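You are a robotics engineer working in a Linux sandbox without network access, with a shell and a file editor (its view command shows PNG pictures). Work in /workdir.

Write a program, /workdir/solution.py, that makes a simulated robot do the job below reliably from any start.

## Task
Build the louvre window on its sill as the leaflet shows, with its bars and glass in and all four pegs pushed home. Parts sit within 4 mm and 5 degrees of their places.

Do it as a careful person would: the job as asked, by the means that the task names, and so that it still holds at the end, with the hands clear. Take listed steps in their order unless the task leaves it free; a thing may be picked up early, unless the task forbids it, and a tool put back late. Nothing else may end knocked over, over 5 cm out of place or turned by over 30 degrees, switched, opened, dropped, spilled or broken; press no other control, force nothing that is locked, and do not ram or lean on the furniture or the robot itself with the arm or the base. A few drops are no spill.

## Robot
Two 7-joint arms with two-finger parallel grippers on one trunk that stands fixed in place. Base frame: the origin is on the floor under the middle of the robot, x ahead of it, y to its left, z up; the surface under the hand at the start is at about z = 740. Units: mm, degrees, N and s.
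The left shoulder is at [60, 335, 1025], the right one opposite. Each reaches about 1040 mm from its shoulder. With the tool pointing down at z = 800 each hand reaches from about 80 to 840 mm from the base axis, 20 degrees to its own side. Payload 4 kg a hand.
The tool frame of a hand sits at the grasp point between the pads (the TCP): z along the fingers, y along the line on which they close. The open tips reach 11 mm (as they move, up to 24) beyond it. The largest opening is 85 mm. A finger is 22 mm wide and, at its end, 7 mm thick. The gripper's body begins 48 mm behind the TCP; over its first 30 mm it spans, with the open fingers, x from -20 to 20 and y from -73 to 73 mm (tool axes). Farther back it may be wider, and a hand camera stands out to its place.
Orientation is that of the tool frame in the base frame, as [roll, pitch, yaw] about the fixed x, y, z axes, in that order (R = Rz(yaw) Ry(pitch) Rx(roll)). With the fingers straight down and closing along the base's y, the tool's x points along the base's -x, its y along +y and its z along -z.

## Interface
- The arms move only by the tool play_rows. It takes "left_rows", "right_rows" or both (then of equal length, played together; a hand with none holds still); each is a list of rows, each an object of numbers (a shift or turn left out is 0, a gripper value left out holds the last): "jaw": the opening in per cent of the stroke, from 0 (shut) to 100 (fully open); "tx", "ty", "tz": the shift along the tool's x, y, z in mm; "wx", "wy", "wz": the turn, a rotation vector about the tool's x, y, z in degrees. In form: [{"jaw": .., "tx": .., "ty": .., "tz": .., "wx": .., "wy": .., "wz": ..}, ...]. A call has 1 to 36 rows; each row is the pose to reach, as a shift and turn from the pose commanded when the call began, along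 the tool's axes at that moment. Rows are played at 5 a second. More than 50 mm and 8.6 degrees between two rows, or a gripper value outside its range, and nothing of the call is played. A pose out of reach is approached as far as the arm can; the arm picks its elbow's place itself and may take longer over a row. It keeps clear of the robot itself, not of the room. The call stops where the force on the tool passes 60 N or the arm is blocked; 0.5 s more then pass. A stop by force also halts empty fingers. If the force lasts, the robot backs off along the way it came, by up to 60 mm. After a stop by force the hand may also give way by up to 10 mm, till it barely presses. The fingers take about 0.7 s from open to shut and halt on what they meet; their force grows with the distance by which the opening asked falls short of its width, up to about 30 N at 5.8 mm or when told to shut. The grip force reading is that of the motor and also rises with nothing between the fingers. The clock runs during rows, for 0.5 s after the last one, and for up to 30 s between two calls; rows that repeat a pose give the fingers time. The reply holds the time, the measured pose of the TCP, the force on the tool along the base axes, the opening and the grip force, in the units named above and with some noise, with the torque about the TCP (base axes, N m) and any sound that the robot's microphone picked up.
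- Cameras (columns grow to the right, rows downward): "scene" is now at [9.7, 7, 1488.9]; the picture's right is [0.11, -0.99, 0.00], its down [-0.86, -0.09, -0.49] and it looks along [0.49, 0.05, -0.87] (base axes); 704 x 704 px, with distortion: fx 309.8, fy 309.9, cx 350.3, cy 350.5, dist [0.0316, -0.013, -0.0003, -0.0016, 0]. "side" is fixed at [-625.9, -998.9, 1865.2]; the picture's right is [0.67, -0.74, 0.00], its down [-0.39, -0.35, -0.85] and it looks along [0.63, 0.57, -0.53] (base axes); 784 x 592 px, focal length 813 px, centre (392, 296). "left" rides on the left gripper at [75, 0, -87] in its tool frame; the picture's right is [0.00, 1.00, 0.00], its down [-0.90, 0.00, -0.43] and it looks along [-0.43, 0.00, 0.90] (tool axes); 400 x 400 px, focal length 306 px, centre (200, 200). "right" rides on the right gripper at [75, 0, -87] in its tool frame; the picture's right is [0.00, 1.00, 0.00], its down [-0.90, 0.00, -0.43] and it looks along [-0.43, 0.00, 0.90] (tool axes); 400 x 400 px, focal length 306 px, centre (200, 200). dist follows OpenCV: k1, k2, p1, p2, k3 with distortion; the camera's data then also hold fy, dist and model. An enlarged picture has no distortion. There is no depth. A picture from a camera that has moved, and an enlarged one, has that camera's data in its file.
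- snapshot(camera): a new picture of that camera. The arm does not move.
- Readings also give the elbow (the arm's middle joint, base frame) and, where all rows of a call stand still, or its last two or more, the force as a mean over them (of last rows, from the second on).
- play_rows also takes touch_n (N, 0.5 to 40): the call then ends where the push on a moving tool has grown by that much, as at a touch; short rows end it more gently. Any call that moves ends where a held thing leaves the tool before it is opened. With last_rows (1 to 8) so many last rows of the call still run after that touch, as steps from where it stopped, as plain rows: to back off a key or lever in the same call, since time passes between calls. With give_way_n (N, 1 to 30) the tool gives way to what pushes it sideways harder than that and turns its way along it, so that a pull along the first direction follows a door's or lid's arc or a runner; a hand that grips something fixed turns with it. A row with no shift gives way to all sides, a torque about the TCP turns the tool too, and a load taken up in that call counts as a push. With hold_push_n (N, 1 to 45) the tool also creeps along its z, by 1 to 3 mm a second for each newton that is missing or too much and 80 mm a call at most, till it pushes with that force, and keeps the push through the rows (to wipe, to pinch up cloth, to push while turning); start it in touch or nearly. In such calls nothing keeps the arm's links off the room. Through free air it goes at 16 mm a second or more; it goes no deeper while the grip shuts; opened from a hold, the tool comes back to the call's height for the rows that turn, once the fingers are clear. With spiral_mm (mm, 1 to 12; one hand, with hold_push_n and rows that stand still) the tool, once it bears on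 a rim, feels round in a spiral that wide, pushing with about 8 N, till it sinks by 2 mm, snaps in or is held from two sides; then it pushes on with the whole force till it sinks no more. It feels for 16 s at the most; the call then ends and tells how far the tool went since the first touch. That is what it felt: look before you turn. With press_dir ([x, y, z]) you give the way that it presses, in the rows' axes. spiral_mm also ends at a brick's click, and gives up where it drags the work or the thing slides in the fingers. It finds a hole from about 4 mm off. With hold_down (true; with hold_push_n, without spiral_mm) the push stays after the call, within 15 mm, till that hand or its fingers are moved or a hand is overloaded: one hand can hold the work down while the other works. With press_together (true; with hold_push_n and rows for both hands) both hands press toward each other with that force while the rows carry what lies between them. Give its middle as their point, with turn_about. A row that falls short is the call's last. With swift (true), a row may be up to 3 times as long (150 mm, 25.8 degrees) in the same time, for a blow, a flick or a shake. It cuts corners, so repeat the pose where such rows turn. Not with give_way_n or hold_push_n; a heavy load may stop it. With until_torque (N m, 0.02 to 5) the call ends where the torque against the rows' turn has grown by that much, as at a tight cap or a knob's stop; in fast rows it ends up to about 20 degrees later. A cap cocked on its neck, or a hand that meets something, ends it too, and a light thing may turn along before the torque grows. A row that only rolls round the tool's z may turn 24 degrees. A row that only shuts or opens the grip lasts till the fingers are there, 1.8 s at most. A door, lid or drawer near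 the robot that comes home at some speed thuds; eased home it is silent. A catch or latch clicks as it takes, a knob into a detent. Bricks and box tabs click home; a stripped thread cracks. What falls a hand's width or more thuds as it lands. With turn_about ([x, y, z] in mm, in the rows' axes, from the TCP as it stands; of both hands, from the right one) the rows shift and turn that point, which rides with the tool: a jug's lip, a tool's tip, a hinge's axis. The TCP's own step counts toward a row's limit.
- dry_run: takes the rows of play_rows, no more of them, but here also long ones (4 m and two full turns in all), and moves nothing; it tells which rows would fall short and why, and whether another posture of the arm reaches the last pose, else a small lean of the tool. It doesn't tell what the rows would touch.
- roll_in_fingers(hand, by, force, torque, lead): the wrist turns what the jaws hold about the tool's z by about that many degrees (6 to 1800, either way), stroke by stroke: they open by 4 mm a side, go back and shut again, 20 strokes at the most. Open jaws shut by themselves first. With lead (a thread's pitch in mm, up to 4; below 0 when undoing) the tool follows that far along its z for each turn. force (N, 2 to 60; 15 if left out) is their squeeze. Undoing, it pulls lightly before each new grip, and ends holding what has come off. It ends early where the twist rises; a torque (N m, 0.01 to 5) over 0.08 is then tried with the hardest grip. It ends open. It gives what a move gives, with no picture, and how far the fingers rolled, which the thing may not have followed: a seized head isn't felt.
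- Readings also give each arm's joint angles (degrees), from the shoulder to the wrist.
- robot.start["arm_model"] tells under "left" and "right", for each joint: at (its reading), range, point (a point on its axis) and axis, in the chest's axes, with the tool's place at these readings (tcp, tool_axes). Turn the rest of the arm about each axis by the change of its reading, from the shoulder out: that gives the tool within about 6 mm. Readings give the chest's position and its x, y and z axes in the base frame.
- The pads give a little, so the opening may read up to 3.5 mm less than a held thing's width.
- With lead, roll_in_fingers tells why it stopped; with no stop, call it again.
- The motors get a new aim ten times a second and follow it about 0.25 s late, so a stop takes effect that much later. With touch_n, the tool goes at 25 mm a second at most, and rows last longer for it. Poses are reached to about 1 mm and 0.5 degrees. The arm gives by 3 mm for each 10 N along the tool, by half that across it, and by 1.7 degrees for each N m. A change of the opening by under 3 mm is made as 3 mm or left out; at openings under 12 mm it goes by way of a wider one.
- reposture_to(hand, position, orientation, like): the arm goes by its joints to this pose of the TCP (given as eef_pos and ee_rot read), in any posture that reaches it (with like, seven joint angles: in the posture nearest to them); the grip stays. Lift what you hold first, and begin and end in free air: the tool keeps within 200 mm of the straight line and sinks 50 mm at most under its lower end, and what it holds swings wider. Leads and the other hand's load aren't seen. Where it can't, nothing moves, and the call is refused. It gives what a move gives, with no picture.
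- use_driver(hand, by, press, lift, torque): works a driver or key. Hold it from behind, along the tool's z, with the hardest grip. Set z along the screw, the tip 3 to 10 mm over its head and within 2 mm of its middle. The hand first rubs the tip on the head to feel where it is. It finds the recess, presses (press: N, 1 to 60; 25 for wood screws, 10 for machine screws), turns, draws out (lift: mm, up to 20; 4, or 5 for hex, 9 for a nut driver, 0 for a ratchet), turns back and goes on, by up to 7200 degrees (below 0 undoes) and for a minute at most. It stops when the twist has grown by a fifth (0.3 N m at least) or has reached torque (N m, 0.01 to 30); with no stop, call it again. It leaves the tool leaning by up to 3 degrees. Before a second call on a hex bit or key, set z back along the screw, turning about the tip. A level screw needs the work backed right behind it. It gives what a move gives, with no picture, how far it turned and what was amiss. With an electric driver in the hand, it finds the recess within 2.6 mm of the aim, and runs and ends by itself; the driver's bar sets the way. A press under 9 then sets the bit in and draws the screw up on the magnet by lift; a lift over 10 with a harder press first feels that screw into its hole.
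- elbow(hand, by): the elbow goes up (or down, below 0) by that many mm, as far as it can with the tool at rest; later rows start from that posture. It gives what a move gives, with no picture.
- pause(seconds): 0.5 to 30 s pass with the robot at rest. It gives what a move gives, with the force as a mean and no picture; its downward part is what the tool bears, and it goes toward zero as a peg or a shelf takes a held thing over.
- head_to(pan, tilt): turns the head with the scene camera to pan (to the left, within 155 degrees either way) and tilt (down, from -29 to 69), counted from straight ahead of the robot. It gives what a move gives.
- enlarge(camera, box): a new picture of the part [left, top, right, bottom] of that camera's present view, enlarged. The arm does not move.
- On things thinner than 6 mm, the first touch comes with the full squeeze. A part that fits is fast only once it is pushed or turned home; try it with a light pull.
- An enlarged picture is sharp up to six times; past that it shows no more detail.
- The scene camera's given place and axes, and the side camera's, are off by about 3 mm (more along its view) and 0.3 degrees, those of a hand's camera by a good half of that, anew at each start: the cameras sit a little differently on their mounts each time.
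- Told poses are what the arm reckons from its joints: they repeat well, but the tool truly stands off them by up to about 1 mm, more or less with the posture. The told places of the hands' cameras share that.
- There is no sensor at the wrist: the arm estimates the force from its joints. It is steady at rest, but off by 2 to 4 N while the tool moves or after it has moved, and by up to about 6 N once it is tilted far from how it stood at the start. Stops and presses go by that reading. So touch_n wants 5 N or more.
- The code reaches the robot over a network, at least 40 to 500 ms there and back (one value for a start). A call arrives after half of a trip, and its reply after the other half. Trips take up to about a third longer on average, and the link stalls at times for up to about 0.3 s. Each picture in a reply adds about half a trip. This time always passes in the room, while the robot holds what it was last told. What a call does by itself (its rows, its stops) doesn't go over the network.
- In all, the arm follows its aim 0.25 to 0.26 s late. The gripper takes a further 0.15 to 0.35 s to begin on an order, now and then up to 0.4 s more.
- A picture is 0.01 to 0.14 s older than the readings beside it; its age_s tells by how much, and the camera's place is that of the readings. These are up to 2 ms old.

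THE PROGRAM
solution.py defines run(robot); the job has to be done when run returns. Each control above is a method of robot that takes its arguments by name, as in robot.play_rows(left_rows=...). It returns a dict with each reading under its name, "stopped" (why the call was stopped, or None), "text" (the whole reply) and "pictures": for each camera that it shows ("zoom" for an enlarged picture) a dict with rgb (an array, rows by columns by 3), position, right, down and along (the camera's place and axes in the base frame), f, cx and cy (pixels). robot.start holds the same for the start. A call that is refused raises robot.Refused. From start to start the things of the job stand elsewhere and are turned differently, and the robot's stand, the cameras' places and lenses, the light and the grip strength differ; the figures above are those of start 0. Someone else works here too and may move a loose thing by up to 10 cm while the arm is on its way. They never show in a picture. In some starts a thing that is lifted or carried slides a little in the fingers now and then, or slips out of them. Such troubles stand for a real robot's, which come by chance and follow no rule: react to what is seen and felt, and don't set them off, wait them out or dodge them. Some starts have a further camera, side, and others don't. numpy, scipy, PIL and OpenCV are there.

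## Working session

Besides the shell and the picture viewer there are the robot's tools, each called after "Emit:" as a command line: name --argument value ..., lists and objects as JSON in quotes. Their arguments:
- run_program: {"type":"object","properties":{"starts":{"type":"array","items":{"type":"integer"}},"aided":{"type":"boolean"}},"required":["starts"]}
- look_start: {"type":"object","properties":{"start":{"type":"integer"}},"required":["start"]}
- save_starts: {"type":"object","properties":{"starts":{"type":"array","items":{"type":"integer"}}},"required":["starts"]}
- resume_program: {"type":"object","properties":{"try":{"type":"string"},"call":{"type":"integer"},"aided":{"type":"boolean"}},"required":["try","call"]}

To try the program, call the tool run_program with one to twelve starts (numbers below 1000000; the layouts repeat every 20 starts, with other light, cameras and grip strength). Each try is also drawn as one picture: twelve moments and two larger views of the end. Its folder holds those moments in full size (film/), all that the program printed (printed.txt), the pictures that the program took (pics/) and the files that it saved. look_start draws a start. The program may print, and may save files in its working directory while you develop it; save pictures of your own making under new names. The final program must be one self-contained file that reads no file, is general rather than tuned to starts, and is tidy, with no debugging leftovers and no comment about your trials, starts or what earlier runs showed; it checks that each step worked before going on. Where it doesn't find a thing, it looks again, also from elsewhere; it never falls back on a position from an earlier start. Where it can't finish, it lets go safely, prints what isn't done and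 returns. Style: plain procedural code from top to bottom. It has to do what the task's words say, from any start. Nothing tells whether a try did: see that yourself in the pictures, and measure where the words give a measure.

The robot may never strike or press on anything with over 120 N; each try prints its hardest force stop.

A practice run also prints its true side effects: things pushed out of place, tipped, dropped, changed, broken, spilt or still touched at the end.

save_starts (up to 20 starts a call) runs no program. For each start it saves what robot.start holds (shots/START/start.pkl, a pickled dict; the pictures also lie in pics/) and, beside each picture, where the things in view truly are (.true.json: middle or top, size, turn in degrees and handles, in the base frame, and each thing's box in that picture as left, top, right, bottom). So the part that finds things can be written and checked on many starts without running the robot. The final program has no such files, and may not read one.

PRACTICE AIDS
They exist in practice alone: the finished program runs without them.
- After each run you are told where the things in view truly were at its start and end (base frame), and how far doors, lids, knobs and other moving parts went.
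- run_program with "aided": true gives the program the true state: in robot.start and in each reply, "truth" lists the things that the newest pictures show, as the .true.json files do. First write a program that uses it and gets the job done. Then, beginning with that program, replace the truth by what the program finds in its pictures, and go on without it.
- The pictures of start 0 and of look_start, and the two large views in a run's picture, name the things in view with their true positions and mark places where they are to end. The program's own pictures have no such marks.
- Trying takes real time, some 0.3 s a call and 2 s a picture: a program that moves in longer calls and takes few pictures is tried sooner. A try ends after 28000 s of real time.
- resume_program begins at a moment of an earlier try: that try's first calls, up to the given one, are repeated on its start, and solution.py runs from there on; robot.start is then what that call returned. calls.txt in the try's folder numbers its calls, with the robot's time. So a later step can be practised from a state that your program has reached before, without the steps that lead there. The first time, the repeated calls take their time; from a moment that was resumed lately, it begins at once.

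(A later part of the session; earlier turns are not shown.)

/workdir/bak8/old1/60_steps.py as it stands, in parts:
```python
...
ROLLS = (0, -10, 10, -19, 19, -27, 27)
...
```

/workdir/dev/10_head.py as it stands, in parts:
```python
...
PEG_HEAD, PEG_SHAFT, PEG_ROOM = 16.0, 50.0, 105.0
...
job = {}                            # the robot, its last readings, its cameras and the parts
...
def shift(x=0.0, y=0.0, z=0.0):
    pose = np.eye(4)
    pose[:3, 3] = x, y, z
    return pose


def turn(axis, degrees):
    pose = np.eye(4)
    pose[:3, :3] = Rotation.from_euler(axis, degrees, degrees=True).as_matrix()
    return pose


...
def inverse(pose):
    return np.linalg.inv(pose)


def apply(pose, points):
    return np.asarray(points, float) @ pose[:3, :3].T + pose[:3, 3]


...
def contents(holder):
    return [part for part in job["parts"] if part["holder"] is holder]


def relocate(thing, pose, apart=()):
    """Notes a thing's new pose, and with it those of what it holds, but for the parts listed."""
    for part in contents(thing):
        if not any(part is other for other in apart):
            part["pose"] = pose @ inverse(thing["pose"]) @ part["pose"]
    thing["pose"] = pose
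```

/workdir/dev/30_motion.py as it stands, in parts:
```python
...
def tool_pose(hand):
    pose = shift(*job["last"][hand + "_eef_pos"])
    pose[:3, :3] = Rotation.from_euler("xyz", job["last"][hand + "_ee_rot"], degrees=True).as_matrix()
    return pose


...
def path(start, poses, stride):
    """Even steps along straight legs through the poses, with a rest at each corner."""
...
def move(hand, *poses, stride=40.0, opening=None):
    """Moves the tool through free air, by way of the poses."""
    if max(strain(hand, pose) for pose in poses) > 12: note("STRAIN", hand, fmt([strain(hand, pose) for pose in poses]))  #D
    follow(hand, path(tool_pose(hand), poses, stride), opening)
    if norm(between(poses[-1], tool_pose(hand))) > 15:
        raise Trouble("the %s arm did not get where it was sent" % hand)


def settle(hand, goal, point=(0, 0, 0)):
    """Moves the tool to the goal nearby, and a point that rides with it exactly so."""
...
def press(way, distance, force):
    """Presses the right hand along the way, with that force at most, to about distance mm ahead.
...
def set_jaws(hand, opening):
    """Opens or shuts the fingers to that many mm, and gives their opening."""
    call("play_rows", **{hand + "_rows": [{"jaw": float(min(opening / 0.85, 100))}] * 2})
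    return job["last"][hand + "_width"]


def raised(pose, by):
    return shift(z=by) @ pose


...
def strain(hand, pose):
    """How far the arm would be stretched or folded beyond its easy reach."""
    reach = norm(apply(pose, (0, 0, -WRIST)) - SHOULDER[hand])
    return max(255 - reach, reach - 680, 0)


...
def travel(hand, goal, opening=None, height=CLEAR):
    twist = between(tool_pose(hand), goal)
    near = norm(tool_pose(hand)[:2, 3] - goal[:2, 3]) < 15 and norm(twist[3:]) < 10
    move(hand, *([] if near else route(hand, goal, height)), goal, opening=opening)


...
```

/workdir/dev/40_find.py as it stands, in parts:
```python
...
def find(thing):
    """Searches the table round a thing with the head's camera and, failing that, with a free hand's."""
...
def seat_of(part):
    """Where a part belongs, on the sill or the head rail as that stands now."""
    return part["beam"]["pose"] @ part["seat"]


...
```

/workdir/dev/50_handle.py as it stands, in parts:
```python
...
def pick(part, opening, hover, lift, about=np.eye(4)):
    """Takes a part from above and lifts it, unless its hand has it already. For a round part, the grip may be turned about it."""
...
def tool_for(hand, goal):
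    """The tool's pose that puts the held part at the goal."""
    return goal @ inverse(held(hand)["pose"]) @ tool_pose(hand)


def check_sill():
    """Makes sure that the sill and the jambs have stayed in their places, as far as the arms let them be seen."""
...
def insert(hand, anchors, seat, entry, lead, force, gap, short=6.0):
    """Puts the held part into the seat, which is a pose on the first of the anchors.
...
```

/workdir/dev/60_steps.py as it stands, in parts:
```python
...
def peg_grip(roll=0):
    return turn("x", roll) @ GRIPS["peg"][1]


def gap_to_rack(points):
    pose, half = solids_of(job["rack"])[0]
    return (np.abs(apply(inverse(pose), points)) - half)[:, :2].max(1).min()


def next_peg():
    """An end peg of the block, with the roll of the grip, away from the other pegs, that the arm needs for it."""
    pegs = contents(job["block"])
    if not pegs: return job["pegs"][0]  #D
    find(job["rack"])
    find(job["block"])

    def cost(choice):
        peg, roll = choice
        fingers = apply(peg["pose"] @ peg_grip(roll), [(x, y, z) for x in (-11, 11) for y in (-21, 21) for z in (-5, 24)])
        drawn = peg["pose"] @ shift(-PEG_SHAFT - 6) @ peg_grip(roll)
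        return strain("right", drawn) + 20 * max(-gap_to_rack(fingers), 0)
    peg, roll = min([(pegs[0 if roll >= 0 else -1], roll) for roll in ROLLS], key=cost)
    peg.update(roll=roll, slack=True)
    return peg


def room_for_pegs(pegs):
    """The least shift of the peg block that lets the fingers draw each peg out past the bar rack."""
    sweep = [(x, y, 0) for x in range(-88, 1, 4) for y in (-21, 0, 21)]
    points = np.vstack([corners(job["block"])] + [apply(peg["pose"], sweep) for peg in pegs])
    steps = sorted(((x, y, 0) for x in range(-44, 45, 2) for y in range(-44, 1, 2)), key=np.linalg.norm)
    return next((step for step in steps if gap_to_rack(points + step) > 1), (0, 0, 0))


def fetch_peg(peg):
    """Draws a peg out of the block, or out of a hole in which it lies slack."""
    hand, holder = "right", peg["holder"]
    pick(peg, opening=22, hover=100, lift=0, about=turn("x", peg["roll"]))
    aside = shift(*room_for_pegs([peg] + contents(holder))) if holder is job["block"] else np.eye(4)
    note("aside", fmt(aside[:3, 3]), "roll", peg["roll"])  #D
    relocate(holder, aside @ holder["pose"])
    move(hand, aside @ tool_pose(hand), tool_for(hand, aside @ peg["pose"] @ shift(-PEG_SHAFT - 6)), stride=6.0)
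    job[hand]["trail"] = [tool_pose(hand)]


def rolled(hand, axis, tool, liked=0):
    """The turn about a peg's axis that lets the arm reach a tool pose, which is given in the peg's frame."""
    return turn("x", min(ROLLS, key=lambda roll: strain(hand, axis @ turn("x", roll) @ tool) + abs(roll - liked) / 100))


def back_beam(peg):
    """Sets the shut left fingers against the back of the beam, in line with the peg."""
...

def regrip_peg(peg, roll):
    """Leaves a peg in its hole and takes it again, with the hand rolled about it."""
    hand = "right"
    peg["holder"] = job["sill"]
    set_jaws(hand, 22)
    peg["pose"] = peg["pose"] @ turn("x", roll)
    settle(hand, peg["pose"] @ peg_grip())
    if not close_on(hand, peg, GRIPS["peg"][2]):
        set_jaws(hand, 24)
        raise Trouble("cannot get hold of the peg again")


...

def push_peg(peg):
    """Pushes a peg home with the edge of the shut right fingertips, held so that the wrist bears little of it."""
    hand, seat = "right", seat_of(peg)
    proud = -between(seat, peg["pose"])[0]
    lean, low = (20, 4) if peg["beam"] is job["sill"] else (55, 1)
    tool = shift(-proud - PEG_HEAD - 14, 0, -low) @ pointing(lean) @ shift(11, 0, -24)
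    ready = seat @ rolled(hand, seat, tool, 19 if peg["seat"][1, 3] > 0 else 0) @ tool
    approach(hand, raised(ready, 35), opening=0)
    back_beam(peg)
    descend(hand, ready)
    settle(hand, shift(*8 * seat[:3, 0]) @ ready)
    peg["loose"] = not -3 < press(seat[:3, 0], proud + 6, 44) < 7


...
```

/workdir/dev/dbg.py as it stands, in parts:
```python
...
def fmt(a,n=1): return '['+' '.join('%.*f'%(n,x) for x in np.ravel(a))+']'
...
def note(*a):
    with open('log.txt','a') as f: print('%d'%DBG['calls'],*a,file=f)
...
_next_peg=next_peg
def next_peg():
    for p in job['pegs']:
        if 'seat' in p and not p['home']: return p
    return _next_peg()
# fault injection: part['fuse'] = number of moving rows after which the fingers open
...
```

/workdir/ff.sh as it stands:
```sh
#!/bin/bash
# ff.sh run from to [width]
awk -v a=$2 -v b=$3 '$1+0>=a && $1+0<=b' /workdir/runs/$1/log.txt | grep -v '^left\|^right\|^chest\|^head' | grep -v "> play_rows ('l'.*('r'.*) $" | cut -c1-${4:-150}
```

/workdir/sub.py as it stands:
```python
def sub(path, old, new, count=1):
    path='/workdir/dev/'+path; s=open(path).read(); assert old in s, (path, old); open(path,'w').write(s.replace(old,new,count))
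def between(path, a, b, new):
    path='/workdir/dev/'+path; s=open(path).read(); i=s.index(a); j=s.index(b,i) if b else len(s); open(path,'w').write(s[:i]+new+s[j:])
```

View /tmp/a.png

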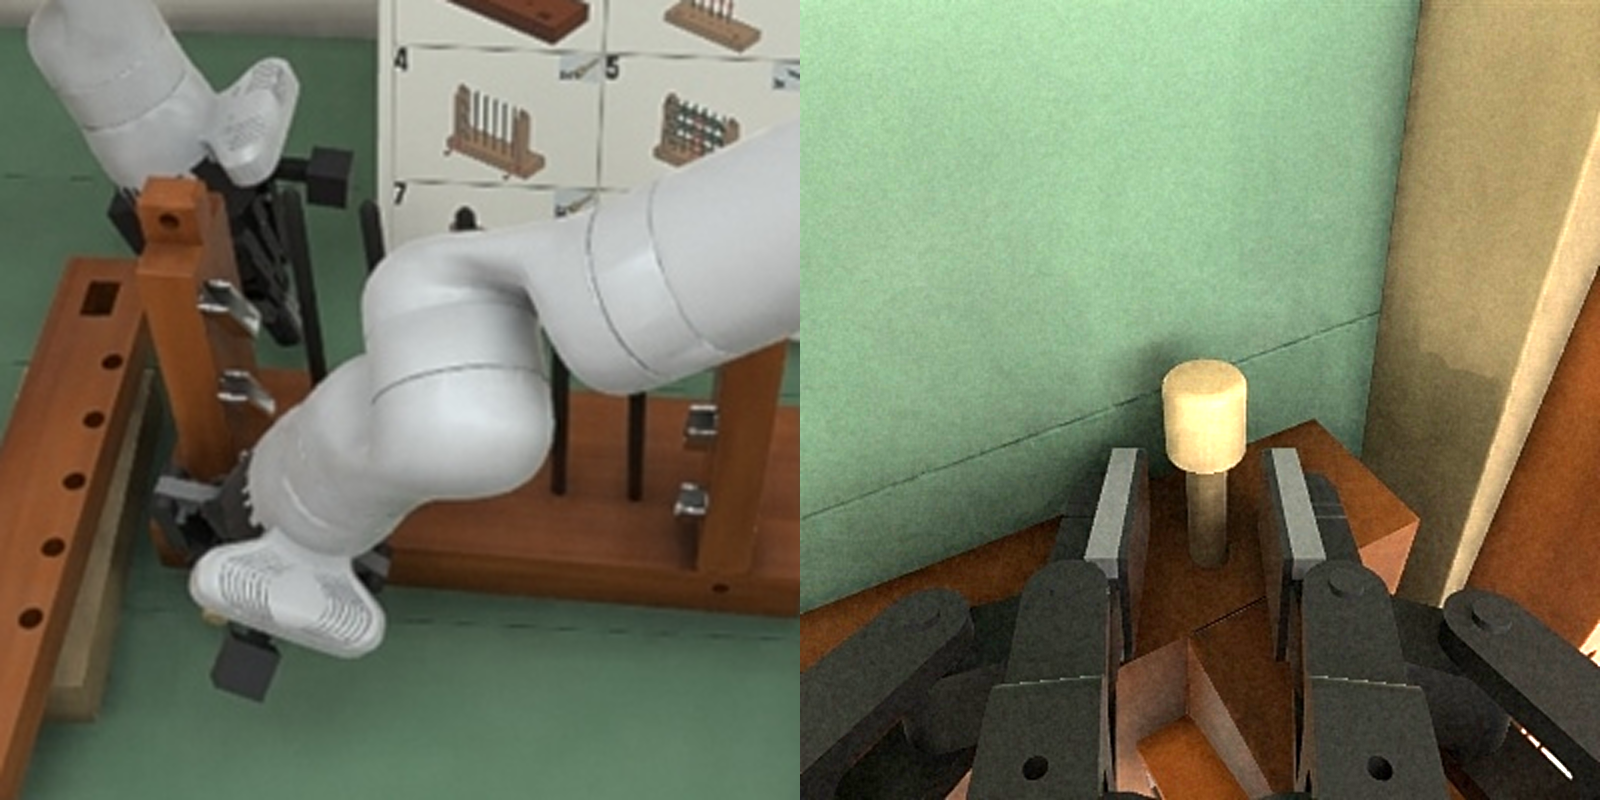

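```bash
cd /workdir; cat pr.py; python pr.py runs/078_start114 2>/dev/null || python pr.py 078_start114; python pr.py 078_start109;  ./ff.sh 078_start114 250 282 200 | grep -v "spot"
```

```text
import sys,re,glob
import numpy as np
for d in sorted(sum((glob.glob('/workdir/runs/%s*'%a) for a in sys.argv[1:]),[])):
    print('==',d.split('/')[-1]); cur=[]
    for l in open(d+'/log.txt'):
        m=re.match(r'(\d+) press \[(.*?)\] \[(.*?)\] \[(.*?)\]',l)
        if m:
            g=np.array(m[2].split(),float); f=np.array(m[4].split(),float); cur.append((g[3]-g[0],np.linalg.norm(f[3:]),np.linalg.norm(f[:3])))
        elif ' eased ' in l:
            k=max(1,len(cur)//9); print(l.split()[0],' '.join(l.split()[2:5]),'|',' '.join('%.0f:%.0f/%.0f'%c for c in cur[k::k]+cur[-1:])); cur=[]
== 078_start109
223 5.0 of 0.0 | 0:5/0 0:7/0 0:9/2 2:9/3 5:12/5 5:15/6 5:15/6
267 45.1 of 44.0 | 6:3/0 6:9/1 7:12/2 7:16/10 14:17/17 24:16/17 32:18/13 38:19/10 45:21/11 45:28/17 45:33/23 45:33/23
305 7.2 of 0.0 | 2:2/0 2:5/3 4:7/7 7:6/14 7:6/14
346 41.8 of 39.4 | 8:0/0 9:10/0 10:14/6 17:15/12 24:16/17 34:18/17 41:15/15 41:25/13 42:30/18 42:33/23
524 5.4 of 0.0 | 0:3/1 -0:6/4 -0:9/6 1:11/8 5:13/11 5:17/12 5:17/12
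565 45.1 of 45.1 | 6:3/2 6:11/7 7:16/12 9:20/17 18:20/18 26:19/19 34:20/19 43:21/19 44:27/21 44:33/26 45:39/31 45:39/31
604 10.4 of 0.0 | 1:3/0 1:6/3 4:7/5 5:12/9 10:13/10 10:13/10
641 38.0 of 38.4 | 5:2/1 6:12/10 15:11/13 24:11/12 33:14/13 37:19/15 38:28/23 38:36/31 38:46/40 38:46/40
251    > play_rows ('l', '[624.8 201.2 784.9]', '[6.7 -1.2 -2.1]', 0.0) 
251 backed [14.5 -1.4 -2.8] [6.7 -1.2 -2.1] [-19.0, 59.9, -43.2, 79.4, 23.3, 48.9, 69.2] [400.1, 455.0, 1240.1]
255 sight [254, 255] [-1.2 0.7 -0.1 -0.0 0.8 -0.0] held [0.95] [0.95 0.00] anchors [1.00 1.00] ['[0.4 1.4 1.0]', '[-0.1 -0.0 -0.0]']
258 lined [-0.02 -0.79 -0.17] [0.13 -0.14 0.02] [42.4, 62.5, -43.1, 72.7, 60.7, 62.4, 81.6]
258 in [-17.02 -0.81 -0.30 0.13 -0.14 0.02] [-0.9 1.0 -0.8]
259 in [3.98 -0.41 -0.90 0.13 -0.14 0.02] [-0.8 1.4 -1.4]
259 press [0.0 0.0 0.0 0.0 0.0 0.0] [0.0 0.0 0.0 0.0 0.0 0.0] [0.0 0.0 0.0 0.0 0.0 0.0] [-179.9, -18.7, -89.9] [180.0, 14.9, -179.8]
260 press [0.0 0.0 0.0 2.3 0.2 -0.3] [0.0 0.0 0.0 -0.1 -0.2 0.3] [-0.1 0.0 0.0 1.2 1.1 0.4] [-179.9, -18.7, -89.9] [180.0, 14.9, -179.8]
261 press [0.0 0.0 0.0 6.9 0.4 0.3] [-0.0 0.0 -0.0 -0.5 -0.3 -0.1] [0.1 -0.1 0.0 1.7 -0.9 0.1] [-179.9, -18.7, -89.9] [179.9, 14.9, -179.9]
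262 press [0.0 0.0 0.0 10.7 -0.2 0.1] [0.0 -0.0 -0.0 -0.1 -0.1 -0.0] [0.1 -0.1 0.0 1.7 -0.7 -0.1] [-179.9, -18.7, -89.9] [180.0, 14.9, -179.9]
263 eased 10.7 of 0.0 lag -0.1 push -1.7 [0.0 0.0 0.0 10.6 -0.2 0.2] [0.0 0.0 0.1 1.5 -0.5 0.0] [40.8, 64.0, -43.0, 68.6, 60.2, 63.1, 86.4]
267 grip peg [0.2 0.7 0.1] [30.0, 54.6, -34.0, 97.1, 85.9, 18.0, 52.1]
269    > play_rows ('r', '[432.4 186.1 776.2]', '[-4.7 -4.8 2.0]', 14.8) stopped in row 6 (right hand): TOUCH
270 press [0.0 0.0 0.0 0.0 0.0 0.0] [0.0 0.0 0.0 0.0 0.0 0.0] [0.0 0.0 0.0 0.0 0.0 0.0] [179.9, -18.7, -89.9] [151.3, 12.5, 173.1]
271 press [0.0 0.0 0.0 1.3 1.2 -0.4] [0.0 0.0 0.0 0.9 -1.2 0.4] [-0.1 0.0 -0.1 0.0 1.9 -0.9] [179.9, -18.7, -89.9] [151.4, 12.4, 173.3]
272 press [0.0 0.0 0.0 3.1 2.1 -0.7] [-0.0 0.0 -0.0 2.6 -2.4 0.8] [-0.1 0.1 0.0 -1.9 2.6 -1.9] [179.9, -18.7, -89.9] [151.3, 12.3, 173.4]
273 press [0.0 0.0 0.0 5.9 3.0 -1.2] [-0.0 0.0 -0.0 3.8 -4.0 1.3] [0.0 0.0 0.0 -3.3 5.5 -1.5] [179.9, -18.7, -89.9] [151.2, 12.2, 173.5]
274 press [0.3 0.1 0.0 9.5 3.7 -0.8] [-0.3 -0.1 -0.0 4.4 -5.3 1.3] [0.5 -0.1 0.6 -3.3 5.7 -2.1] [179.9, -18.7, -89.9] [151.1, 12.1, 173.7]
275 eased 9.2 of 0.0 lag 4.4 push 3.3 [0.3 0.1 0.0 9.6 4.6 -1.4] [1.5 0.3 0.6 -1.0 -2.0 -2.2] [30.8, 54.5, -33.2, 97.2, 86.4, 17.6, 50.8]
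281 inspect peg 281 [-25.1 1.7 -0.3 -0.0 -0.0 -3.3] [0.69 0.53 0.73 0.95 0.98] 1.00
282 inspect peg 282 [-26.0 1.3 0.2 -0.0 0.0 -1.8] [0.71 0.62 0.74 0.98] 1.00
282 ==== SAVE peg1_1 call 282
```

```bash
cd /workdir; python pr.py 078_start114 078_start108 071_start106 071_start103; grep -h " backed " runs/078*/log.txt runs/071*/log.txt| cut -c1-60 | awk '{print $3}' | tr -d '[' | sort -n | tr '\n' ' '
```

```text
== 071_start103
209 5.0 of 0.0 | 0:3/0 0:8/1 2:7/0 3:11/3 5:14/5 5:14/5
253 43.4 of 41.7 | 6:3/0 6:9/2 9:10/5 18:10/10 26:11/14 35:11/10 42:14/8 43:19/8 43:25/12 43:29/19 43:36/25 43:36/25
291 8.9 of 0.0 | -0:4/0 -0:8/1 0:12/3 1:13/7 4:11/11 9:12/14 9:12/14
329 37.3 of 35.6 | 6:1/0 7:10/2 11:11/5 20:12/12 28:11/16 36:12/16 37:24/18 37:31/21 37:37/29 37:37/29
498 5.0 of 0.0 | 0:3/2 0:6/4 0:10/9 2:12/11 5:12/12 5:17/16 5:17/16
539 46.2 of 45.3 | 7:1/0 7:8/5 8:14/10 8:18/14 14:20/21 19:22/21 28:22/22 35:23/22 42:26/24 46:31/26 46:34/28
576 11.9 of 0.0 | 2:4/1 2:5/4 4:7/6 7:11/9 12:12/12 12:12/12
609 38.8 of 38.5 | 2:1/0 7:1/0 7:6/4 8:8/8 9:12/11 15:13/14 18:13/13 22:14/13 27:13/12 31:12/13 35:14/14 38:16/14 38:22/17 38:28/22 39:34/28 39:34/28
== 071_start106
206 2.8 of 0.0 | 0:3/0 0:6/0 1:9/1 3:9/1 3:14/5 3:14/5
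286 7.6 of 5.0 | 5:6/2 17:10/2 19:19/20 30:24/25 40:27/21 0:0/0 6:7/1 7:14/9 7:24/20 8:34/28 8:34/28
323 0.7 of 0.0 | 0:4/0 0:8/1 0:10/4 1:14/8 1:14/8
365 49.2 of 48.0 | 5:2/0 6:10/3 7:15/8 11:19/16 15:25/23 25:25/27 34:25/20 41:27/18 48:21/22 49:31/31 49:35/32
556 10.4 of 0.0 | 2:1/0 6:0/0 10:2/0 10:2/0
589 11.9 of 11.5 | 2:1/0 7:1/0 10:1/0 10:4/4 11:7/7 11:10/9 11:13/11 11:15/14 11:18/16 11:20/18 12:23/21 12:25/21 12:28/25 12:30/26 12:34/30 12:34/30
626 8.3 of 0.0 | 1:3/1 1:6/3 4:6/5 5:10/8 8:11/10 8:11/10
660 43.0 of 41.9 | 2:1/0 6:0/0 8:5/2 8:10/7 11:12/9 16:14/11 20:14/11 24:14/10 28:13/10 32:13/10 37:13/11 41:13/11 42:18/13 42:24/18 42:30/23 43:34/28 43:34/28
== 078_start108
228 1.8 of 0.0 | 0:5/0 0:10/0 0:12/1 0:13/3 2:15/4 2:15/4
272 49.6 of 47.4 | 6:1/0 8:9/0 9:12/3 11:16/8 14:20/15 22:20/19 23:27/23 38:21/11 40:23/12 49:23/19 49:34/22 49:34/22
311 1.0 of 0.0 | 0:5/0 0:10/1 0:13/1 1:13/3 1:15/6 1:15/6
355 51.7 of 49.0 | 6:1/0 9:8/3 9:15/9 14:15/18 20:19/25 26:23/26 26:33/28 36:28/28 38:35/28 49:31/28 51:41/29 51:41/29
538 10.1 of 0.0 | 0:2/2 0:5/5 5:6/7 5:9/9 7:11/11 10:12/12 10:12/12
577 45.1 of 44.9 | 6:1/0 6:8/5 7:15/8 7:20/13 12:22/18 20:22/20 29:23/21 37:22/20 44:25/22 44:32/24 44:37/27
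614 6.1 of 0.0 | 1:3/2 1:7/6 1:10/11 5:11/11 6:15/17 6:15/17
654 47.7 of 45.9 | 6:1/0 9:9/7 10:18/16 19:17/21 24:17/19 29:21/20 39:19/21 44:17/22 46:27/26 47:38/36 47:38/36
== 078_start114
263 10.7 of 0.0 | 2:2/0 7:2/0 11:2/0 11:2/0
275 9.2 of 0.0 | 1:2/0 3:4/0 6:7/0 9:7/1 9:7/1
315 34.3 of 32.0 | 7:1/0 9:10/0 9:12/1 13:12/7 22:13/10 25:21/12 34:21/13 34:29/14 34:34/17 34:34/17
352 10.4 of -0.3 | 2:1/0 7:1/0 10:2/0 10:2/0
369 11.1 of 0.0 | 3:1/0 7:2/0 11:2/0 11:2/0
384 5.2 of 0.0 | 0:5/0 0:8/0 0:10/1 3:9/3 5:11/5 5:16/8 5:16/8
426 44.5 of 44.2 | 5:1/0 6:11/2 8:14/12 16:15/18 25:17/17 36:12/13 40:17/12 44:23/11 44:29/17 44:35/27 44:35/27
597 10.1 of 0.0 | 2:1/0 6:1/0 10:1/0 10:1/0
613 10.5 of -0.6 | 3:2/0 6:3/0 10:2/0 10:2/0
626 1.2 of 0.0 | 1:2/1 1:6/4 1:8/6 1:11/9 1:14/11 1:14/11
666 49.5 of 49.1 | 6:2/0 6:8/5 7:12/10 11:15/11 12:21/17 16:24/19 23:26/20 29:26/23 37:29/24 46:30/24 50:36/28 50:36/28
701 10.8 of 0.0 | 3:2/0 7:2/0 11:2/0 11:2/0
714 10.7 of -0.4 | 2:3/0 6:1/0 11:4/0 11:4/0
728 8.7 of 0.0 | 0:3/2 0:6/6 3:5/7 5:10/10 9:10/11 9:10/11
764 43.0 of 42.6 | 2:2/0 6:2/0 7:6/3 8:10/8 10:12/12 14:15/14 20:14/15 23:14/14 28:14/14 32:13/13 34:16/13 40:15/15 42:17/17 42:25/21 43:31/26 43:36/32 43:36/32
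11.1 11.1 11.2 11.3 11.3 11.3 11.4 11.5 11.5 11.5 11.5 11.5 11.5 11.5 11.6 11.7 11.7 11.7 11.8 11.8 11.8 11.8 11.8 11.8 11.9 11.9 11.9 11.9 11.9 12.0 12.0 12.0 12.0 12.0 12.0 12.1 12.1 12.1 12.1 12.1 12.1 12.1 12.2 12.2 12.2 12.2 12.2 12.2 12.2 12.2 12.2 12.2 12.2 12.3 12.3 12.3 12.3 12.3 12.4 12.4 12.5 12.5 12.5 12.5 12.5 12.6 12.6 12.6 12.7 12.7 12.7 12.7 12.7 12.7 12.7 12.8 12.8 12.8 12.9 12.9 13.0 13.0 13.1 13.2 13.2 13.2 13.3 13.3 13.3 13.3 13.4 13.5 13.5 13.5 13.7 14.2 14.5 
```

```bash
cd /workdir; grep -H "passed its limit" runs/*/log.txt | grep ">" | sed 's/runs.//; s/.log.txt//' | cut -c1-200 | sed 's/play_rows.*stopped//' | head -20; grep -h "aside" runs/078*/log.txt | awk '{printf "%s ", $NF}'; echo; for d in runs/0[5-7]*; do awk -v d=$(basename $d) '/SAVE/{s=$4} /spot sill/{ n=split($0,a,/[\[\]]/); split(a[n-1],b," "); if ((b[1]^2+b[2]^2)>200 && $NF>0.6 && !seen++) print d, $1, s, b[1], b[2], b[6]}' $d/log.txt; done
```

```text
045_start55:618    >  in row 7 (left hand): the force on the tool passed its limit at 67 N (the readings are from after the st
078_start121:233    >  in row 20 (right hand): the force on the tool passed its limit at 118 N (the readings are from after the 
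0 0 0 0 0 0 0 0 0 0 0 10 10 10 10 10 10 10 10 -10 -10 -19 -27 10 10 -10 
050_start80 4  -14.2 32.7 -3.3
050_start81 4  60.8 34.8 -1.9
050_start86 4  43.4 10.6 -2.7
050_start92 4  -7.4 14.3 0.3
050_start93 3  41.5 15.6 -0.8
050_start96 4  7.9 18.4 9.6
068_start86 4  -29.8 2.8 11.1
069_start86 4  -29.8 2.8 11.1
070_start86 4  -29.8 2.8 11.1
071_start100 4  -11.0 34.4 -3.2
071_start101 4  56.0 26.6 -2.3
071_start102 4  -5.2 17.3 5.1
071_start103 5  37.9 1.9 2.8
071_start104 3  14.9 21.4 7.8
071_start105 4  -21.4 30.1 -0.3
071_start106 4  42.2 17.2 -2.0
071_start107 4  35.2 18.6 -1.0
078_start108 4  25.4 26.8 9.8
078_start109 3  13.3 33.5 1.4
078_start110 4  43.2 16.5 -18.1
078_start111 4  50.3 12.7 -5.3
078_start114 4  0.3 26.2 0.6
078_start115 4  5.0 27.8 -8.4
078_start119 4  26.0 36.4 -6.6
078_start121 4  55.7 31.7 -1.7awk: fatal: cannot open file `runs/054_start86/log.txt' for reading: No such file or directory
awk: fatal: cannot open file `runs/055_start86/log.txt' for reading: No such file or directory
awk: fatal: cannot open file `runs/056_start86/log.txt' for reading: No such file or directory
awk: fatal: cannot open file `runs/057_start86/log.txt' for reading: No such file or directory
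awk: fatal: cannot open file `runs/058_start86/log.txt' for reading: No such file or directory
awk: fatal: cannot open file `runs/059_start86/log.txt' for reading: No such file or directory
awk: fatal: cannot open file `runs/060_start86/log.txt' for reading: No such file or directory
awk: fatal: cannot open file `runs/061_start86/log.txt' for reading: No such file or directory
awk: fatal: cannot open file `runs/063_start86/log.txt' for reading: No such file or directory
awk: fatal: cannot open file `runs/064_start86/log.txt' for reading: No such file or directory
awk: fatal: cannot open file `runs/065_start86/log.txt' for reading: No such file or directory
awk: fatal: cannot open file `runs/066_start86/log.txt' for reading: No such file or directory
awk: fatal: cannot open file `runs/067_start86/log.txt' for reading: No such file or directory
```

```bash
cd /workdir; for d in runs/0[3-7]*; do [ -f $d/log.txt ] && awk -v d=$(basename $d) '/SAVE/{s=$4} /TROUBLE/{t=$0} /spot sill/{ n=split($0,a,/[\[\]]/); split(a[n-1],b," "); if (s!="" && (b[1]^2+b[2]^2)>200 && $NF>0.6 && !seen++) print d, $1, s, b[1], b[2], b[6], "|", substr(t,1,70)}' $d/log.txt; done; grep -h "aside" runs/078_start114/log.txt; grep -E "inspect peg|eased|TROUBLE" runs/071_start101/log.txt | cut -c1-120
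```

```text
035_start41 307 trouble300 -33.8 3.7 2.1 | 300 TROUBLE something is in the way of the right hand
035_start47 263 peg2_0 -29.8 7.1 11.6 | 
043_start66 347 trouble340 -31.3 2.8 11.2 | 340 TROUBLE the peg or its place is not to be seen where it should be
050_start80 267 peg1_1 -11.7 -77.1 3.1 | 
050_start81 299 peg2_0 -28.2 9.6 9.8 | 
050_start86 365 peg2_1 -29.7 2.8 11.1 | 146 TROUBLE the jamb slipped out of the fingers
071_start101 233 peg1_0 -14.8 6.0 -2.7 | 
078_start111 570 trouble564 -34.4 10.6 12.3 | 564 TROUBLE the peg slipped out of the fingers
078_start121 237 trouble229 -33.2 0.8 -4.4 | 229 TROUBLE cannot get hold of the peg again
242 aside [0.0 0.0 0.0] roll -10
331 aside [0.0 0.0 0.0] roll -10
578 aside [0.0 0.0 0.0] roll -19
681 aside [0.0 0.0 0.0] roll -27
226 eased 10.1 of 0.0 [0.0 0.0 0.0 10.8 -0.1 0.8] [0.0 -0.1 0.1 -3.9 0.3 1.1] [39.1, 70.2, -45.7, 52.8, 61.2, 68.8, 96.6
235 inspect peg 235 [-21.9 -2.4 -0.2 -0.0 -0.0 3.7] [0.53 0.56 0.67 0.93 0.96] 1.00
236 inspect peg 236 [-21.9 -2.4 -0.2 -0.0 -0.0 3.7] [0.52 0.52 0.64 0.93 0.96] 1.00
272 eased 30.1 of 27.9 [1.1 0.0 0.2 29.5 -2.5 -0.5] [5.5 0.5 -0.1 -1.0 1.5 2.5] [38.8, 57.4, -28.1, 80.3, 63.3, 32.7, 71
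277 inspect peg 277 [-0.1 -0.4 -0.1 -0.0 -0.0 0.2] [0.98] 1.00
308 TROUBLE the peg or its place is not to be seen where it should be
338 eased 10.9 of 0.0 [0.0 0.0 0.0 11.0 1.2 0.3] [0.0 -0.2 0.1 -0.2 -0.7 -1.9] [12.0, 45.9, -36.0, 111.4, 71.9, 34.7, 87
344 inspect peg 344 [-6.8 -0.2 0.0 -0.0 0.0 -0.1] [0.67 0.26 0.32 0.39 0.58 0.73 0.98] 1.00
345 inspect peg 345 [-6.8 -0.2 0.0 -0.0 0.0 -0.1] [0.72 0.39 0.32 0.49 0.53 0.71 1.00] 1.00
371 eased 15.0 of 12.8 [2.2 1.6 0.0 16.1 1.9 -0.2] [0.3 2.1 -1.0 -4.5 0.2 1.3] [15.0, 44.2, -33.5, 115.1, 80.6, 33.1, 76
376 inspect peg 376 [-0.2 0.1 -0.0 -0.0 -0.0 -0.1] [1.00] 1.00
547 eased 10.9 of 0.0 [0.0 0.0 0.0 10.8 1.3 0.3] [-0.1 0.1 0.2 -0.1 -0.3 -0.9] [43.9, 49.9, -44.4, 46.9, 46.3, 86.3, 111
553 inspect peg 553 [-4.7 0.4 -0.5 -0.0 -0.0 -0.3] [1.00] 1.00
554 inspect peg 554 [-4.8 0.4 -0.5 -0.0 -0.0 -0.2] [1.00] 1.00
581 eased 11.3 of 10.8 [0.8 1.0 2.2 10.6 2.7 -0.2] [2.4 -1.7 -3.1 -1.8 -1.6 -0.3] [49.5, 37.6, -36.9, 97.7, 94.9, 61.9, 
587 inspect peg 587 [-0.6 0.1 -0.1 -0.0 0.0 -0.0] [1.00] 1.00
614 eased 9.9 of 0.0 [0.0 -0.1 -0.1 9.6 1.8 0.4] [-0.3 0.1 -0.4 1.9 1.7 0.8] [-2.1, 28.8, -57.4, 90.0, 37.0, 66.6, 124.1
620 inspect peg 620 [-5.5 0.3 -0.7 -0.0 -0.0 -0.2] [1.00] 1.00
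621 inspect peg 621 [-5.5 0.3 -0.7 -0.0 -0.0 -0.2] [1.00] 1.00
642 eased 11.9 of 11.5 [2.2 2.3 2.1 12.9 1.4 -0.9] [0.9 -1.1 -1.4 -2.0 1.6 1.6] [-70.7, -31.0, -99.9, 129.7, 1.1, -4.2, 
647 inspect peg 647 [-0.6 0.4 -0.2 0.0 -0.0 -0.3] [1.00] 1.00
```

```bash
cd /workdir; for d in runs/071* runs/077* runs/078* runs/050*; do awk -v d=$(basename $d) '/SAVE/{s=$4} $2=="in" && s~/peg/ {x=substr($3,2)+0; if (x>-14) printf "%.1f ", x} $2=="eased" && $5<1 {printf "(%s) ", $3} /inspect peg/{x=substr($5,2)+0; if (x<-3 && $1>last+3) printf "I%.0f | ", x; last=$1} END{print d}' $d/log.txt; done
```

```text
(5.2) I-38 | (5.3) I-38 | 0.0 (-0.0) I-20 | I-11 | 071_start100
4.0 (10.1) I-22 | 3.9 (10.9) I-7 | 3.7 (10.9) I-5 | 4.5 (9.9) I-6 | 071_start101
(11.5) I-32 | (5.1) I-38 | (5.2) I-38 | (5.2) I-40 | 071_start102
(5.0) I-36 | (8.9) I-29 | (5.0) I-39 | (11.9) I-32 | 071_start103
(4.8) I-38 | (0.6) I-42 | (5.5) I-39 | (5.6) I-39 | 071_start104
(0.4) I-42 | (0.9) I-42 | (9.0) I-36 | (7.6) I-37 | 071_start105
(2.8) I-38 | (0.7) I-42 | 4.6 (10.4) I-6 | (8.3) I-36 | 071_start106
(0.3) I-42 | (1.0) I-42 | (6.9) I-39 | (5.6) I-40 | 071_start107
4.0 (10.6) 3.8 (10.8) -3.4 (5.3) I-39 | -3.9 (8.6) I-35 | 077_start100
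-2.9 (1.8) I-41 | -3.5 (1.0) I-43 | -1.1 (10.1) I-39 | -2.9 (6.1) I-40 | 078_start108
-4.4 (5.0) I-38 | -1.7 (7.2) I-33 | -4.5 (5.4) I-39 | -2.3 (10.4) I-32 | 078_start109
078_start110
-3.7 (6.0) I-39 | -3.8 (5.1) I-38 | 2.8 (10.9) 4.5 (10.4) 4.4 (10.1) 4.3 (10.8) 4.3 (10.3) 4.3 (10.1) 4.2 (10.1) I-21 | I-21 | I-21 | I-22 | I-21 | I-22 | I-22 | I-23 | I-25 | I-24 | 078_start111
4.0 (10.7) (9.2) I-25 | 4.3 (10.4) 3.9 (11.1) -4.4 (5.2) I-38 | 3.8 (10.1) 4.6 (10.5) -3.9 (1.2) I-43 | 3.7 (10.8) 4.3 (10.7) -3.6 (8.7) I-36 | 078_start114
078_start115
-4.7 (3.0) I-41 | -3.7 (5.0) I-38 | 078_start119
3.6 (11.0) I-29 | I-31 | I-37 | I-31 | I-19 | I-31 | I-31 | 078_start121
(0.5) I-42 | I-42 | (5.5) I-38 | I-11 | 050_start80
4.1 (8.9) I-9 | -11.0 (1.3) I-29 | 050_start81
(4.9) I-38 | (0.9) I-43 | (6.4) I-39 | (4.1) I-41 | 050_start86
(5.9) I-38 | (5.0) I-38 | (1.9) I-42 | (5.3) I-40 | 050_start92
(5.5) I-37 | (1.7) I-42 | (5.6) I-39 | (5.9) I-40 | 050_start93
(5.8) I-38 | (1.1) I-41 | (5.3) I-38 | (1.9) I-43 | 050_start96
```

```bash
cd /workdir; cat > /tmp/e.py <<'E'
import sys; sys.path.insert(0,'/workdir')
from sub import *
between('60_steps.py','def next_peg():','def room_for_pegs','''def next_peg(y):
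    """An end peg of the block for the hole on that side, with the roll of the grip, away from the other pegs, that the arm needs."""
    pegs = contents(job["block"])
    if not pegs: return job["pegs"][0]  #D
    find(job["rack"])
    find(job["block"])

    def cost(choice):
        peg, roll = choice
        fingers = apply(peg["pose"] @ peg_grip(roll), list(itertools.product((-11, 11), (-21, 21), (-5, 24))))
        drawn = peg["pose"] @ shift(-PEG_SHAFT - 6) @ peg_grip(roll)
        return strain("right", drawn) + 20 * max(-gap_to_rack(fingers), 0) + abs(roll - 19 * (y > 0)) / 100
    peg, roll = min([(pegs[0 if roll >= 0 else -1], roll) for roll in ROLLS], key=cost)
    peg.update(roll=roll, slack=True)
    return peg


''')
between('60_steps.py','def fetch_peg(peg):','def rolled','''def fetch_peg(peg):
    """Draws a peg out of the block."""
    hand, block = "right", job["block"]
    pick(peg, opening=22, hover=100, lift=0, about=turn("x", peg["roll"]))
    aside = shift(*room_for_pegs([peg] + contents(block)))
    note("aside", fmt(aside[:3, 3]), "roll", peg["roll"])  #D
    relocate(block, aside @ block["pose"])
    move(hand, aside @ tool_pose(hand), tool_for(hand, aside @ peg["pose"] @ shift(-PEG_SHAFT - 6)), stride=6.0)
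    job[hand]["trail"] = [tool_pose(hand)]


''')
between('60_steps.py','def regrip_peg(peg, roll):','def push_peg','''def peg_rolls(peg):
    """The rolls of the hand to try at a peg's hole: a quarter turn round the one it was taken with, as far as there is room."""
    low, high = (-18, 75) if peg["beam"] is job["rail"] else (-18, 50) if peg["seat"][1, 3] > 0 else (-45, 30)
    easy = [roll for roll in range(low, high + 1) if strain("right", seat_of(peg) @ shift(-36) @ peg_grip(roll)) < 25] or [30]
    first = (easy[0] + easy[-1]) / 2 - 45
    return np.clip(first + (peg["roll"] + np.array([0, 15, -15, 30, -30, 45]) - first) % 90, easy[0], easy[-1])


def bring_peg(peg, roll):
    """Brings a peg to its hole, and sets its tip in."""
    hand, seat = "right", seat_of(peg)
    start = seat @ turn("x", roll) @ shift(8 - PEG_SHAFT)
    goal = tool_for(hand, start @ shift(-28))
    beside = tool_for(hand, seat @ shift(-70, -230 - peg["seat"][1, 3], 50))
    travel(hand, beside, height=max(tool_pose(hand)[2, 3], beside[2, 3]))
    check_sill()
    move(hand, raised(goal, 50 if peg["beam"] is job["sill"] else 0), goal)
    back_beam(peg)
    insert(hand, [peg["beam"]], start, (-8, 0, 0), (PEG_SHAFT, 0, 0), 8, gap=20, short=3.5)


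def wedge_peg(peg, rolls):
    """Presses the held peg a little way into its hole. Tells whether it bites.

    One that goes in slack would not stay, so it is drawn back to the mouth and tried at the other rolls.
    """
    hand, seat = "right", seat_of(peg)
    mouth = seat @ shift(3 - PEG_SHAFT)
    for roll in (*rolls, None, None):
        if np.isfinite(press(seat[:3, 0], 0, 18)):
            return True
        if roll is not None:
            move(hand, shift(*(mouth - peg["pose"])[:3, 3]) @ tool_pose(hand), stride=3.0)
            settle(hand, tool_for(hand, mouth @ turn("x", roll)), apply(inverse(tool_pose(hand)) @ peg["pose"], (PEG_SHAFT, 0, 0)))
            note("rolled", roll, fmt(between(seat, peg["pose"])), fmt(job["last"]["right_force"]), job["last"]["right_joint angles"])  #D
    return False


def start_peg(peg):
    """Takes a peg from the block, or where it lies slack in its hole, and wedges it as far as the grip bears."""
    rolls = peg_rolls(peg)
    if peg["holder"] is job["block"]:
        fetch_peg(peg)
    peg.update(slack=True, loose=True, roll=19)
    if peg["holder"] is job["sill"]:
        pick(peg, opening=22, hover=100, lift=0, about=turn("x", peg["roll"]))
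        back_beam(peg)
    else:
        bring_peg(peg, rolls[0])
    peg["slack"] = not wedge_peg(peg, rolls[1:])
    peg.update(holder=None, astray=True)
    set_jaws("right", 24)


''')
sub('80_job.py','next_peg()','next_peg(y)',2)
sub('dbg.py','def next_peg():','def next_peg(y):')
sub('dbg.py','return _next_peg()','return _next_peg(y)')
E
cat sub.py; python /tmp/e.py; ./ff.sh 078_start110 150 260 170 | grep -v "time_s" | head -50
```

```text
def sub(path, old, new, count=1):
    path='/workdir/dev/'+path; s=open(path).read(); assert old in s, (path, old); open(path,'w').write(s.replace(old,new,count))
def between(path, a, b, new):
    path='/workdir/dev/'+path; s=open(path).read(); i=s.index(a); j=s.index(b,i) if b else len(s); open(path,'w').write(s[:i]+new+s[j:])
150    > play_rows ('r', '[566.8 6.5 1047.3]', '[-0.4 -1.1 7.4]', 10.1) 
150 SHORT right [-3.0 1.1 -6.2 -0.1 -0.7 0.2] [17.1, 35.8, -46.5, 72.4, 48.5, 71.9, 111.4] 0
151    > play_rows ('r', '[562.3 5.4 1047.0]', '[-0.5 -0.7 15.4]', 10.1) 
151 SHORT right [-1.9 0.6 -6.4 -0.4 -0.6 0.1] [16.7, 34.9, -46.6, 74.2, 48.6, 70.6, 110.4] 0
152    > play_rows ('r', '[560.5 4.4 1045.3]', '[-1.0 -1.0 22.0]', 10.1) 
152 SHORT right [-2.1 1.2 -4.5 -0.1 -0.2 -0.0] [16.5, 34.5, -46.6, 75.2, 48.7, 69.9, 109.9] 0
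152 lined [0.91 1.52 5.03] [0.62 -1.55 -0.07] [16.5, 34.5, -46.6, 75.2, 48.7, 69.9, 109.9]
152 in [0.86 1.55 40.03 0.62 -1.55 -0.07] [-1.0 -1.0 22.0]
153    > play_rows ('r', '[561.4 4.4 1031.0]', '[-1.0 -1.3 0.7]', 10.1) stopped in row 11 (right hand): TOUCH
154 in [2.20 0.76 25.74 0.44 -1.65 -0.16] [-0.5 -1.1 0.6]
158 sight [157, 158] [-0.6 0.1 -4.2 0.1 -1.4 -0.1] held [0.98] [1.00 0.96] anchors [1.00 1.00] ['[-0.1 0.7 -0.1]', '[-0.0 0.0 0.0]']
159 lined [0.11 -0.01 0.12] [-0.08 0.06 -0.02] [17.0, 37.0, -46.0, 71.3, 46.8, 72.3, 113.1]
159 in [0.11 -0.00 35.12 -0.08 0.06 -0.02] [0.4 -0.8 -1.3]
160 in [1.48 -0.09 0.23 -0.17 -0.14 -0.06] [-0.1 -1.4 4.2]
167 spot sill [167] [595.3 44.0 780.0][0.00 -0.00 -17.49] [-0.0 -0.0 -0.0 -0.0 -0.0 -0.0] 0.97
167 inspect bar 167 [0.0 -0.0 -0.0 -0.1 -0.0 -0.0] [1.00] True
167 ==== SAVE bar5_0 call 167
169 spot bar rack [169] [528.3 -221.9 780.0][-0.00 -0.00 0.08] [-0.3 -0.8 0.0 0.0 -0.0 0.0] 1.00
171 grip bar [-0.6 -1.8 -1.3] [-21.8, 31.4, -50.1, 91.2, 34.6, 49.0, 155.9]
177 sight [176, 177] [0.2 0.6 -0.1 -0.6 0.1 0.2] held [1.00] [1.00 0.99] anchors [0.98 0.99] ['[0.1 0.6 -0.0]', '[-0.1 -0.0 0.0]']
180 lined [0.68 -0.44 -0.29] [0.23 0.40 -0.09] [13.9, 31.9, -40.7, 78.5, 40.8, 67.0, 115.2]
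180 in [0.70 -0.40 34.71 0.23 0.40 -0.09] [-0.1 -1.3 -1.8]
181 in [2.12 0.52 -0.19 0.32 0.20 -0.05] [-0.3 -1.8 4.4]
188 spot sill [188] [595.3 44.0 780.0][0.00 -0.00 -17.48] [0.0 0.0 -0.0 -0.0 -0.0 0.0] 0.97
188 inspect bar 188 [0.0 -0.0 -0.0 -0.0 -0.1 0.0] [0.98] True
188 ==== SAVE jamb1_0 call 188
190 spot jamb stand [190] [462.4 307.5 780.0][0.00 0.00 -2.07] [-0.0 -0.1 -0.0 -0.0 -0.0 -0.2] 1.00
192 grip jamb [-1.9 1.0 0.6] [20.3, -4.4, 15.7, 123.6, 2.5, 42.4, 175.8]
198 sight [197, 198] [-0.2 0.4 1.4 -0.1 -0.3 -0.0] held [0.88] [0.98 0.83] anchors [1.00 1.00] ['[0.3 0.8 0.3]', '[-0.1 0.0 0.1]']
201 lined [-0.39 0.27 0.52] [0.11 0.15 0.07] [152.7, -37.8, 109.5, 83.8, 43.8, 67.1, 151.6]
201 in [-0.38 0.09 34.52 0.11 0.15 0.07] [0.6 -0.4 -3.4]
202 in [-0.47 -0.50 -1.98 0.02 0.25 0.04] [0.8 1.1 2.9]
205 reposture left [120.9, -21.8, 108.2, 69.3, 21.1, 102.9, 143.6] [149.0, 452.1, 1418.2]
206     -> [-49.3, 20.0, -59.4, 66.9, 17.7, 101.9, 145.5] [144.0, 440.9, 1422.2] [450.3 409.8 1179.6][179.90 0.10 -150.20]
207 spot sill [207] [595.3 44.0 780.0][0.00 -0.00 -17.49] [0.0 0.0 -0.0 -0.0 -0.0 -0.0] 0.96
207 inspect jamb 207 [-0.5 0.1 -0.6 0.0 0.1 0.5] [0.90 0.89] 0.73
207 ==== SAVE jamb2_0 call 207
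209 spot jamb stand [209] [462.1 307.2 780.0][0.00 0.00 -2.10] [-0.4 -0.3 -0.0 0.0 0.0 -0.0] 1.00
211 grip jamb [0.7 0.0 -1.0] [-43.2, 23.4, -63.2, 104.0, 32.5, 50.9, 149.7]
218 sight [217, 218] [-1.0 1.5 2.3 -0.0 0.1 -0.1] held [0.96] [0.96 0.96] anchors [1.00 0.98] ['[0.3 0.6 -0.0]', '[-0.1 0.0 0.1]']
219 lined [-0.32 -0.15 0.11] [0.02 0.05 -0.42] [20.1, 41.2, -54.2, 67.3, 46.7, 75.3, 127.2]
219 in [-0.23 -0.25 34.11 0.02 0.05 -0.42] [0.2 -0.7 -2.4]
220 in [0.69 -0.37 -1.48 0.11 -0.15 -0.39] [0.6 -0.1 1.1]
224 spot sill [224] [595.4 44.0 780.0][0.00 -0.00 -17.49] [0.0 0.0 -0.0 -0.0 -0.0 0.0] 0.97
224 inspect jamb 224 [0.1 -0.2 -0.0 -0.0 -0.0 -0.3] [0.93 0.92] 0.73
225 spot bar rack [225] [528.5 -221.3 780.0][-0.00 -0.00 0.04] [0.2 0.7 0.0 -0.0 -0.0 -0.0] 0.95
226 spot bar rack [226] [528.5 -221.1 780.0][-0.00 -0.00 0.03] [0.1 0.1 -0.0 -0.0 0.0 -0.0] 1.00
227 spot peg block [227] [441.7 -353.8 777.0][0.00 -0.00 -27.58] [-0.0 0.1 -0.0 -0.0 -0.0 -0.0] 0.84
228 spot peg block [228] [441.6 -353.9 777.0][0.00 -0.00 -27.57] [-0.0 -0.1 -0.0 -0.0 -0.0 0.0] 0.96
228 ==== SAVE peg1_0 call 228
```

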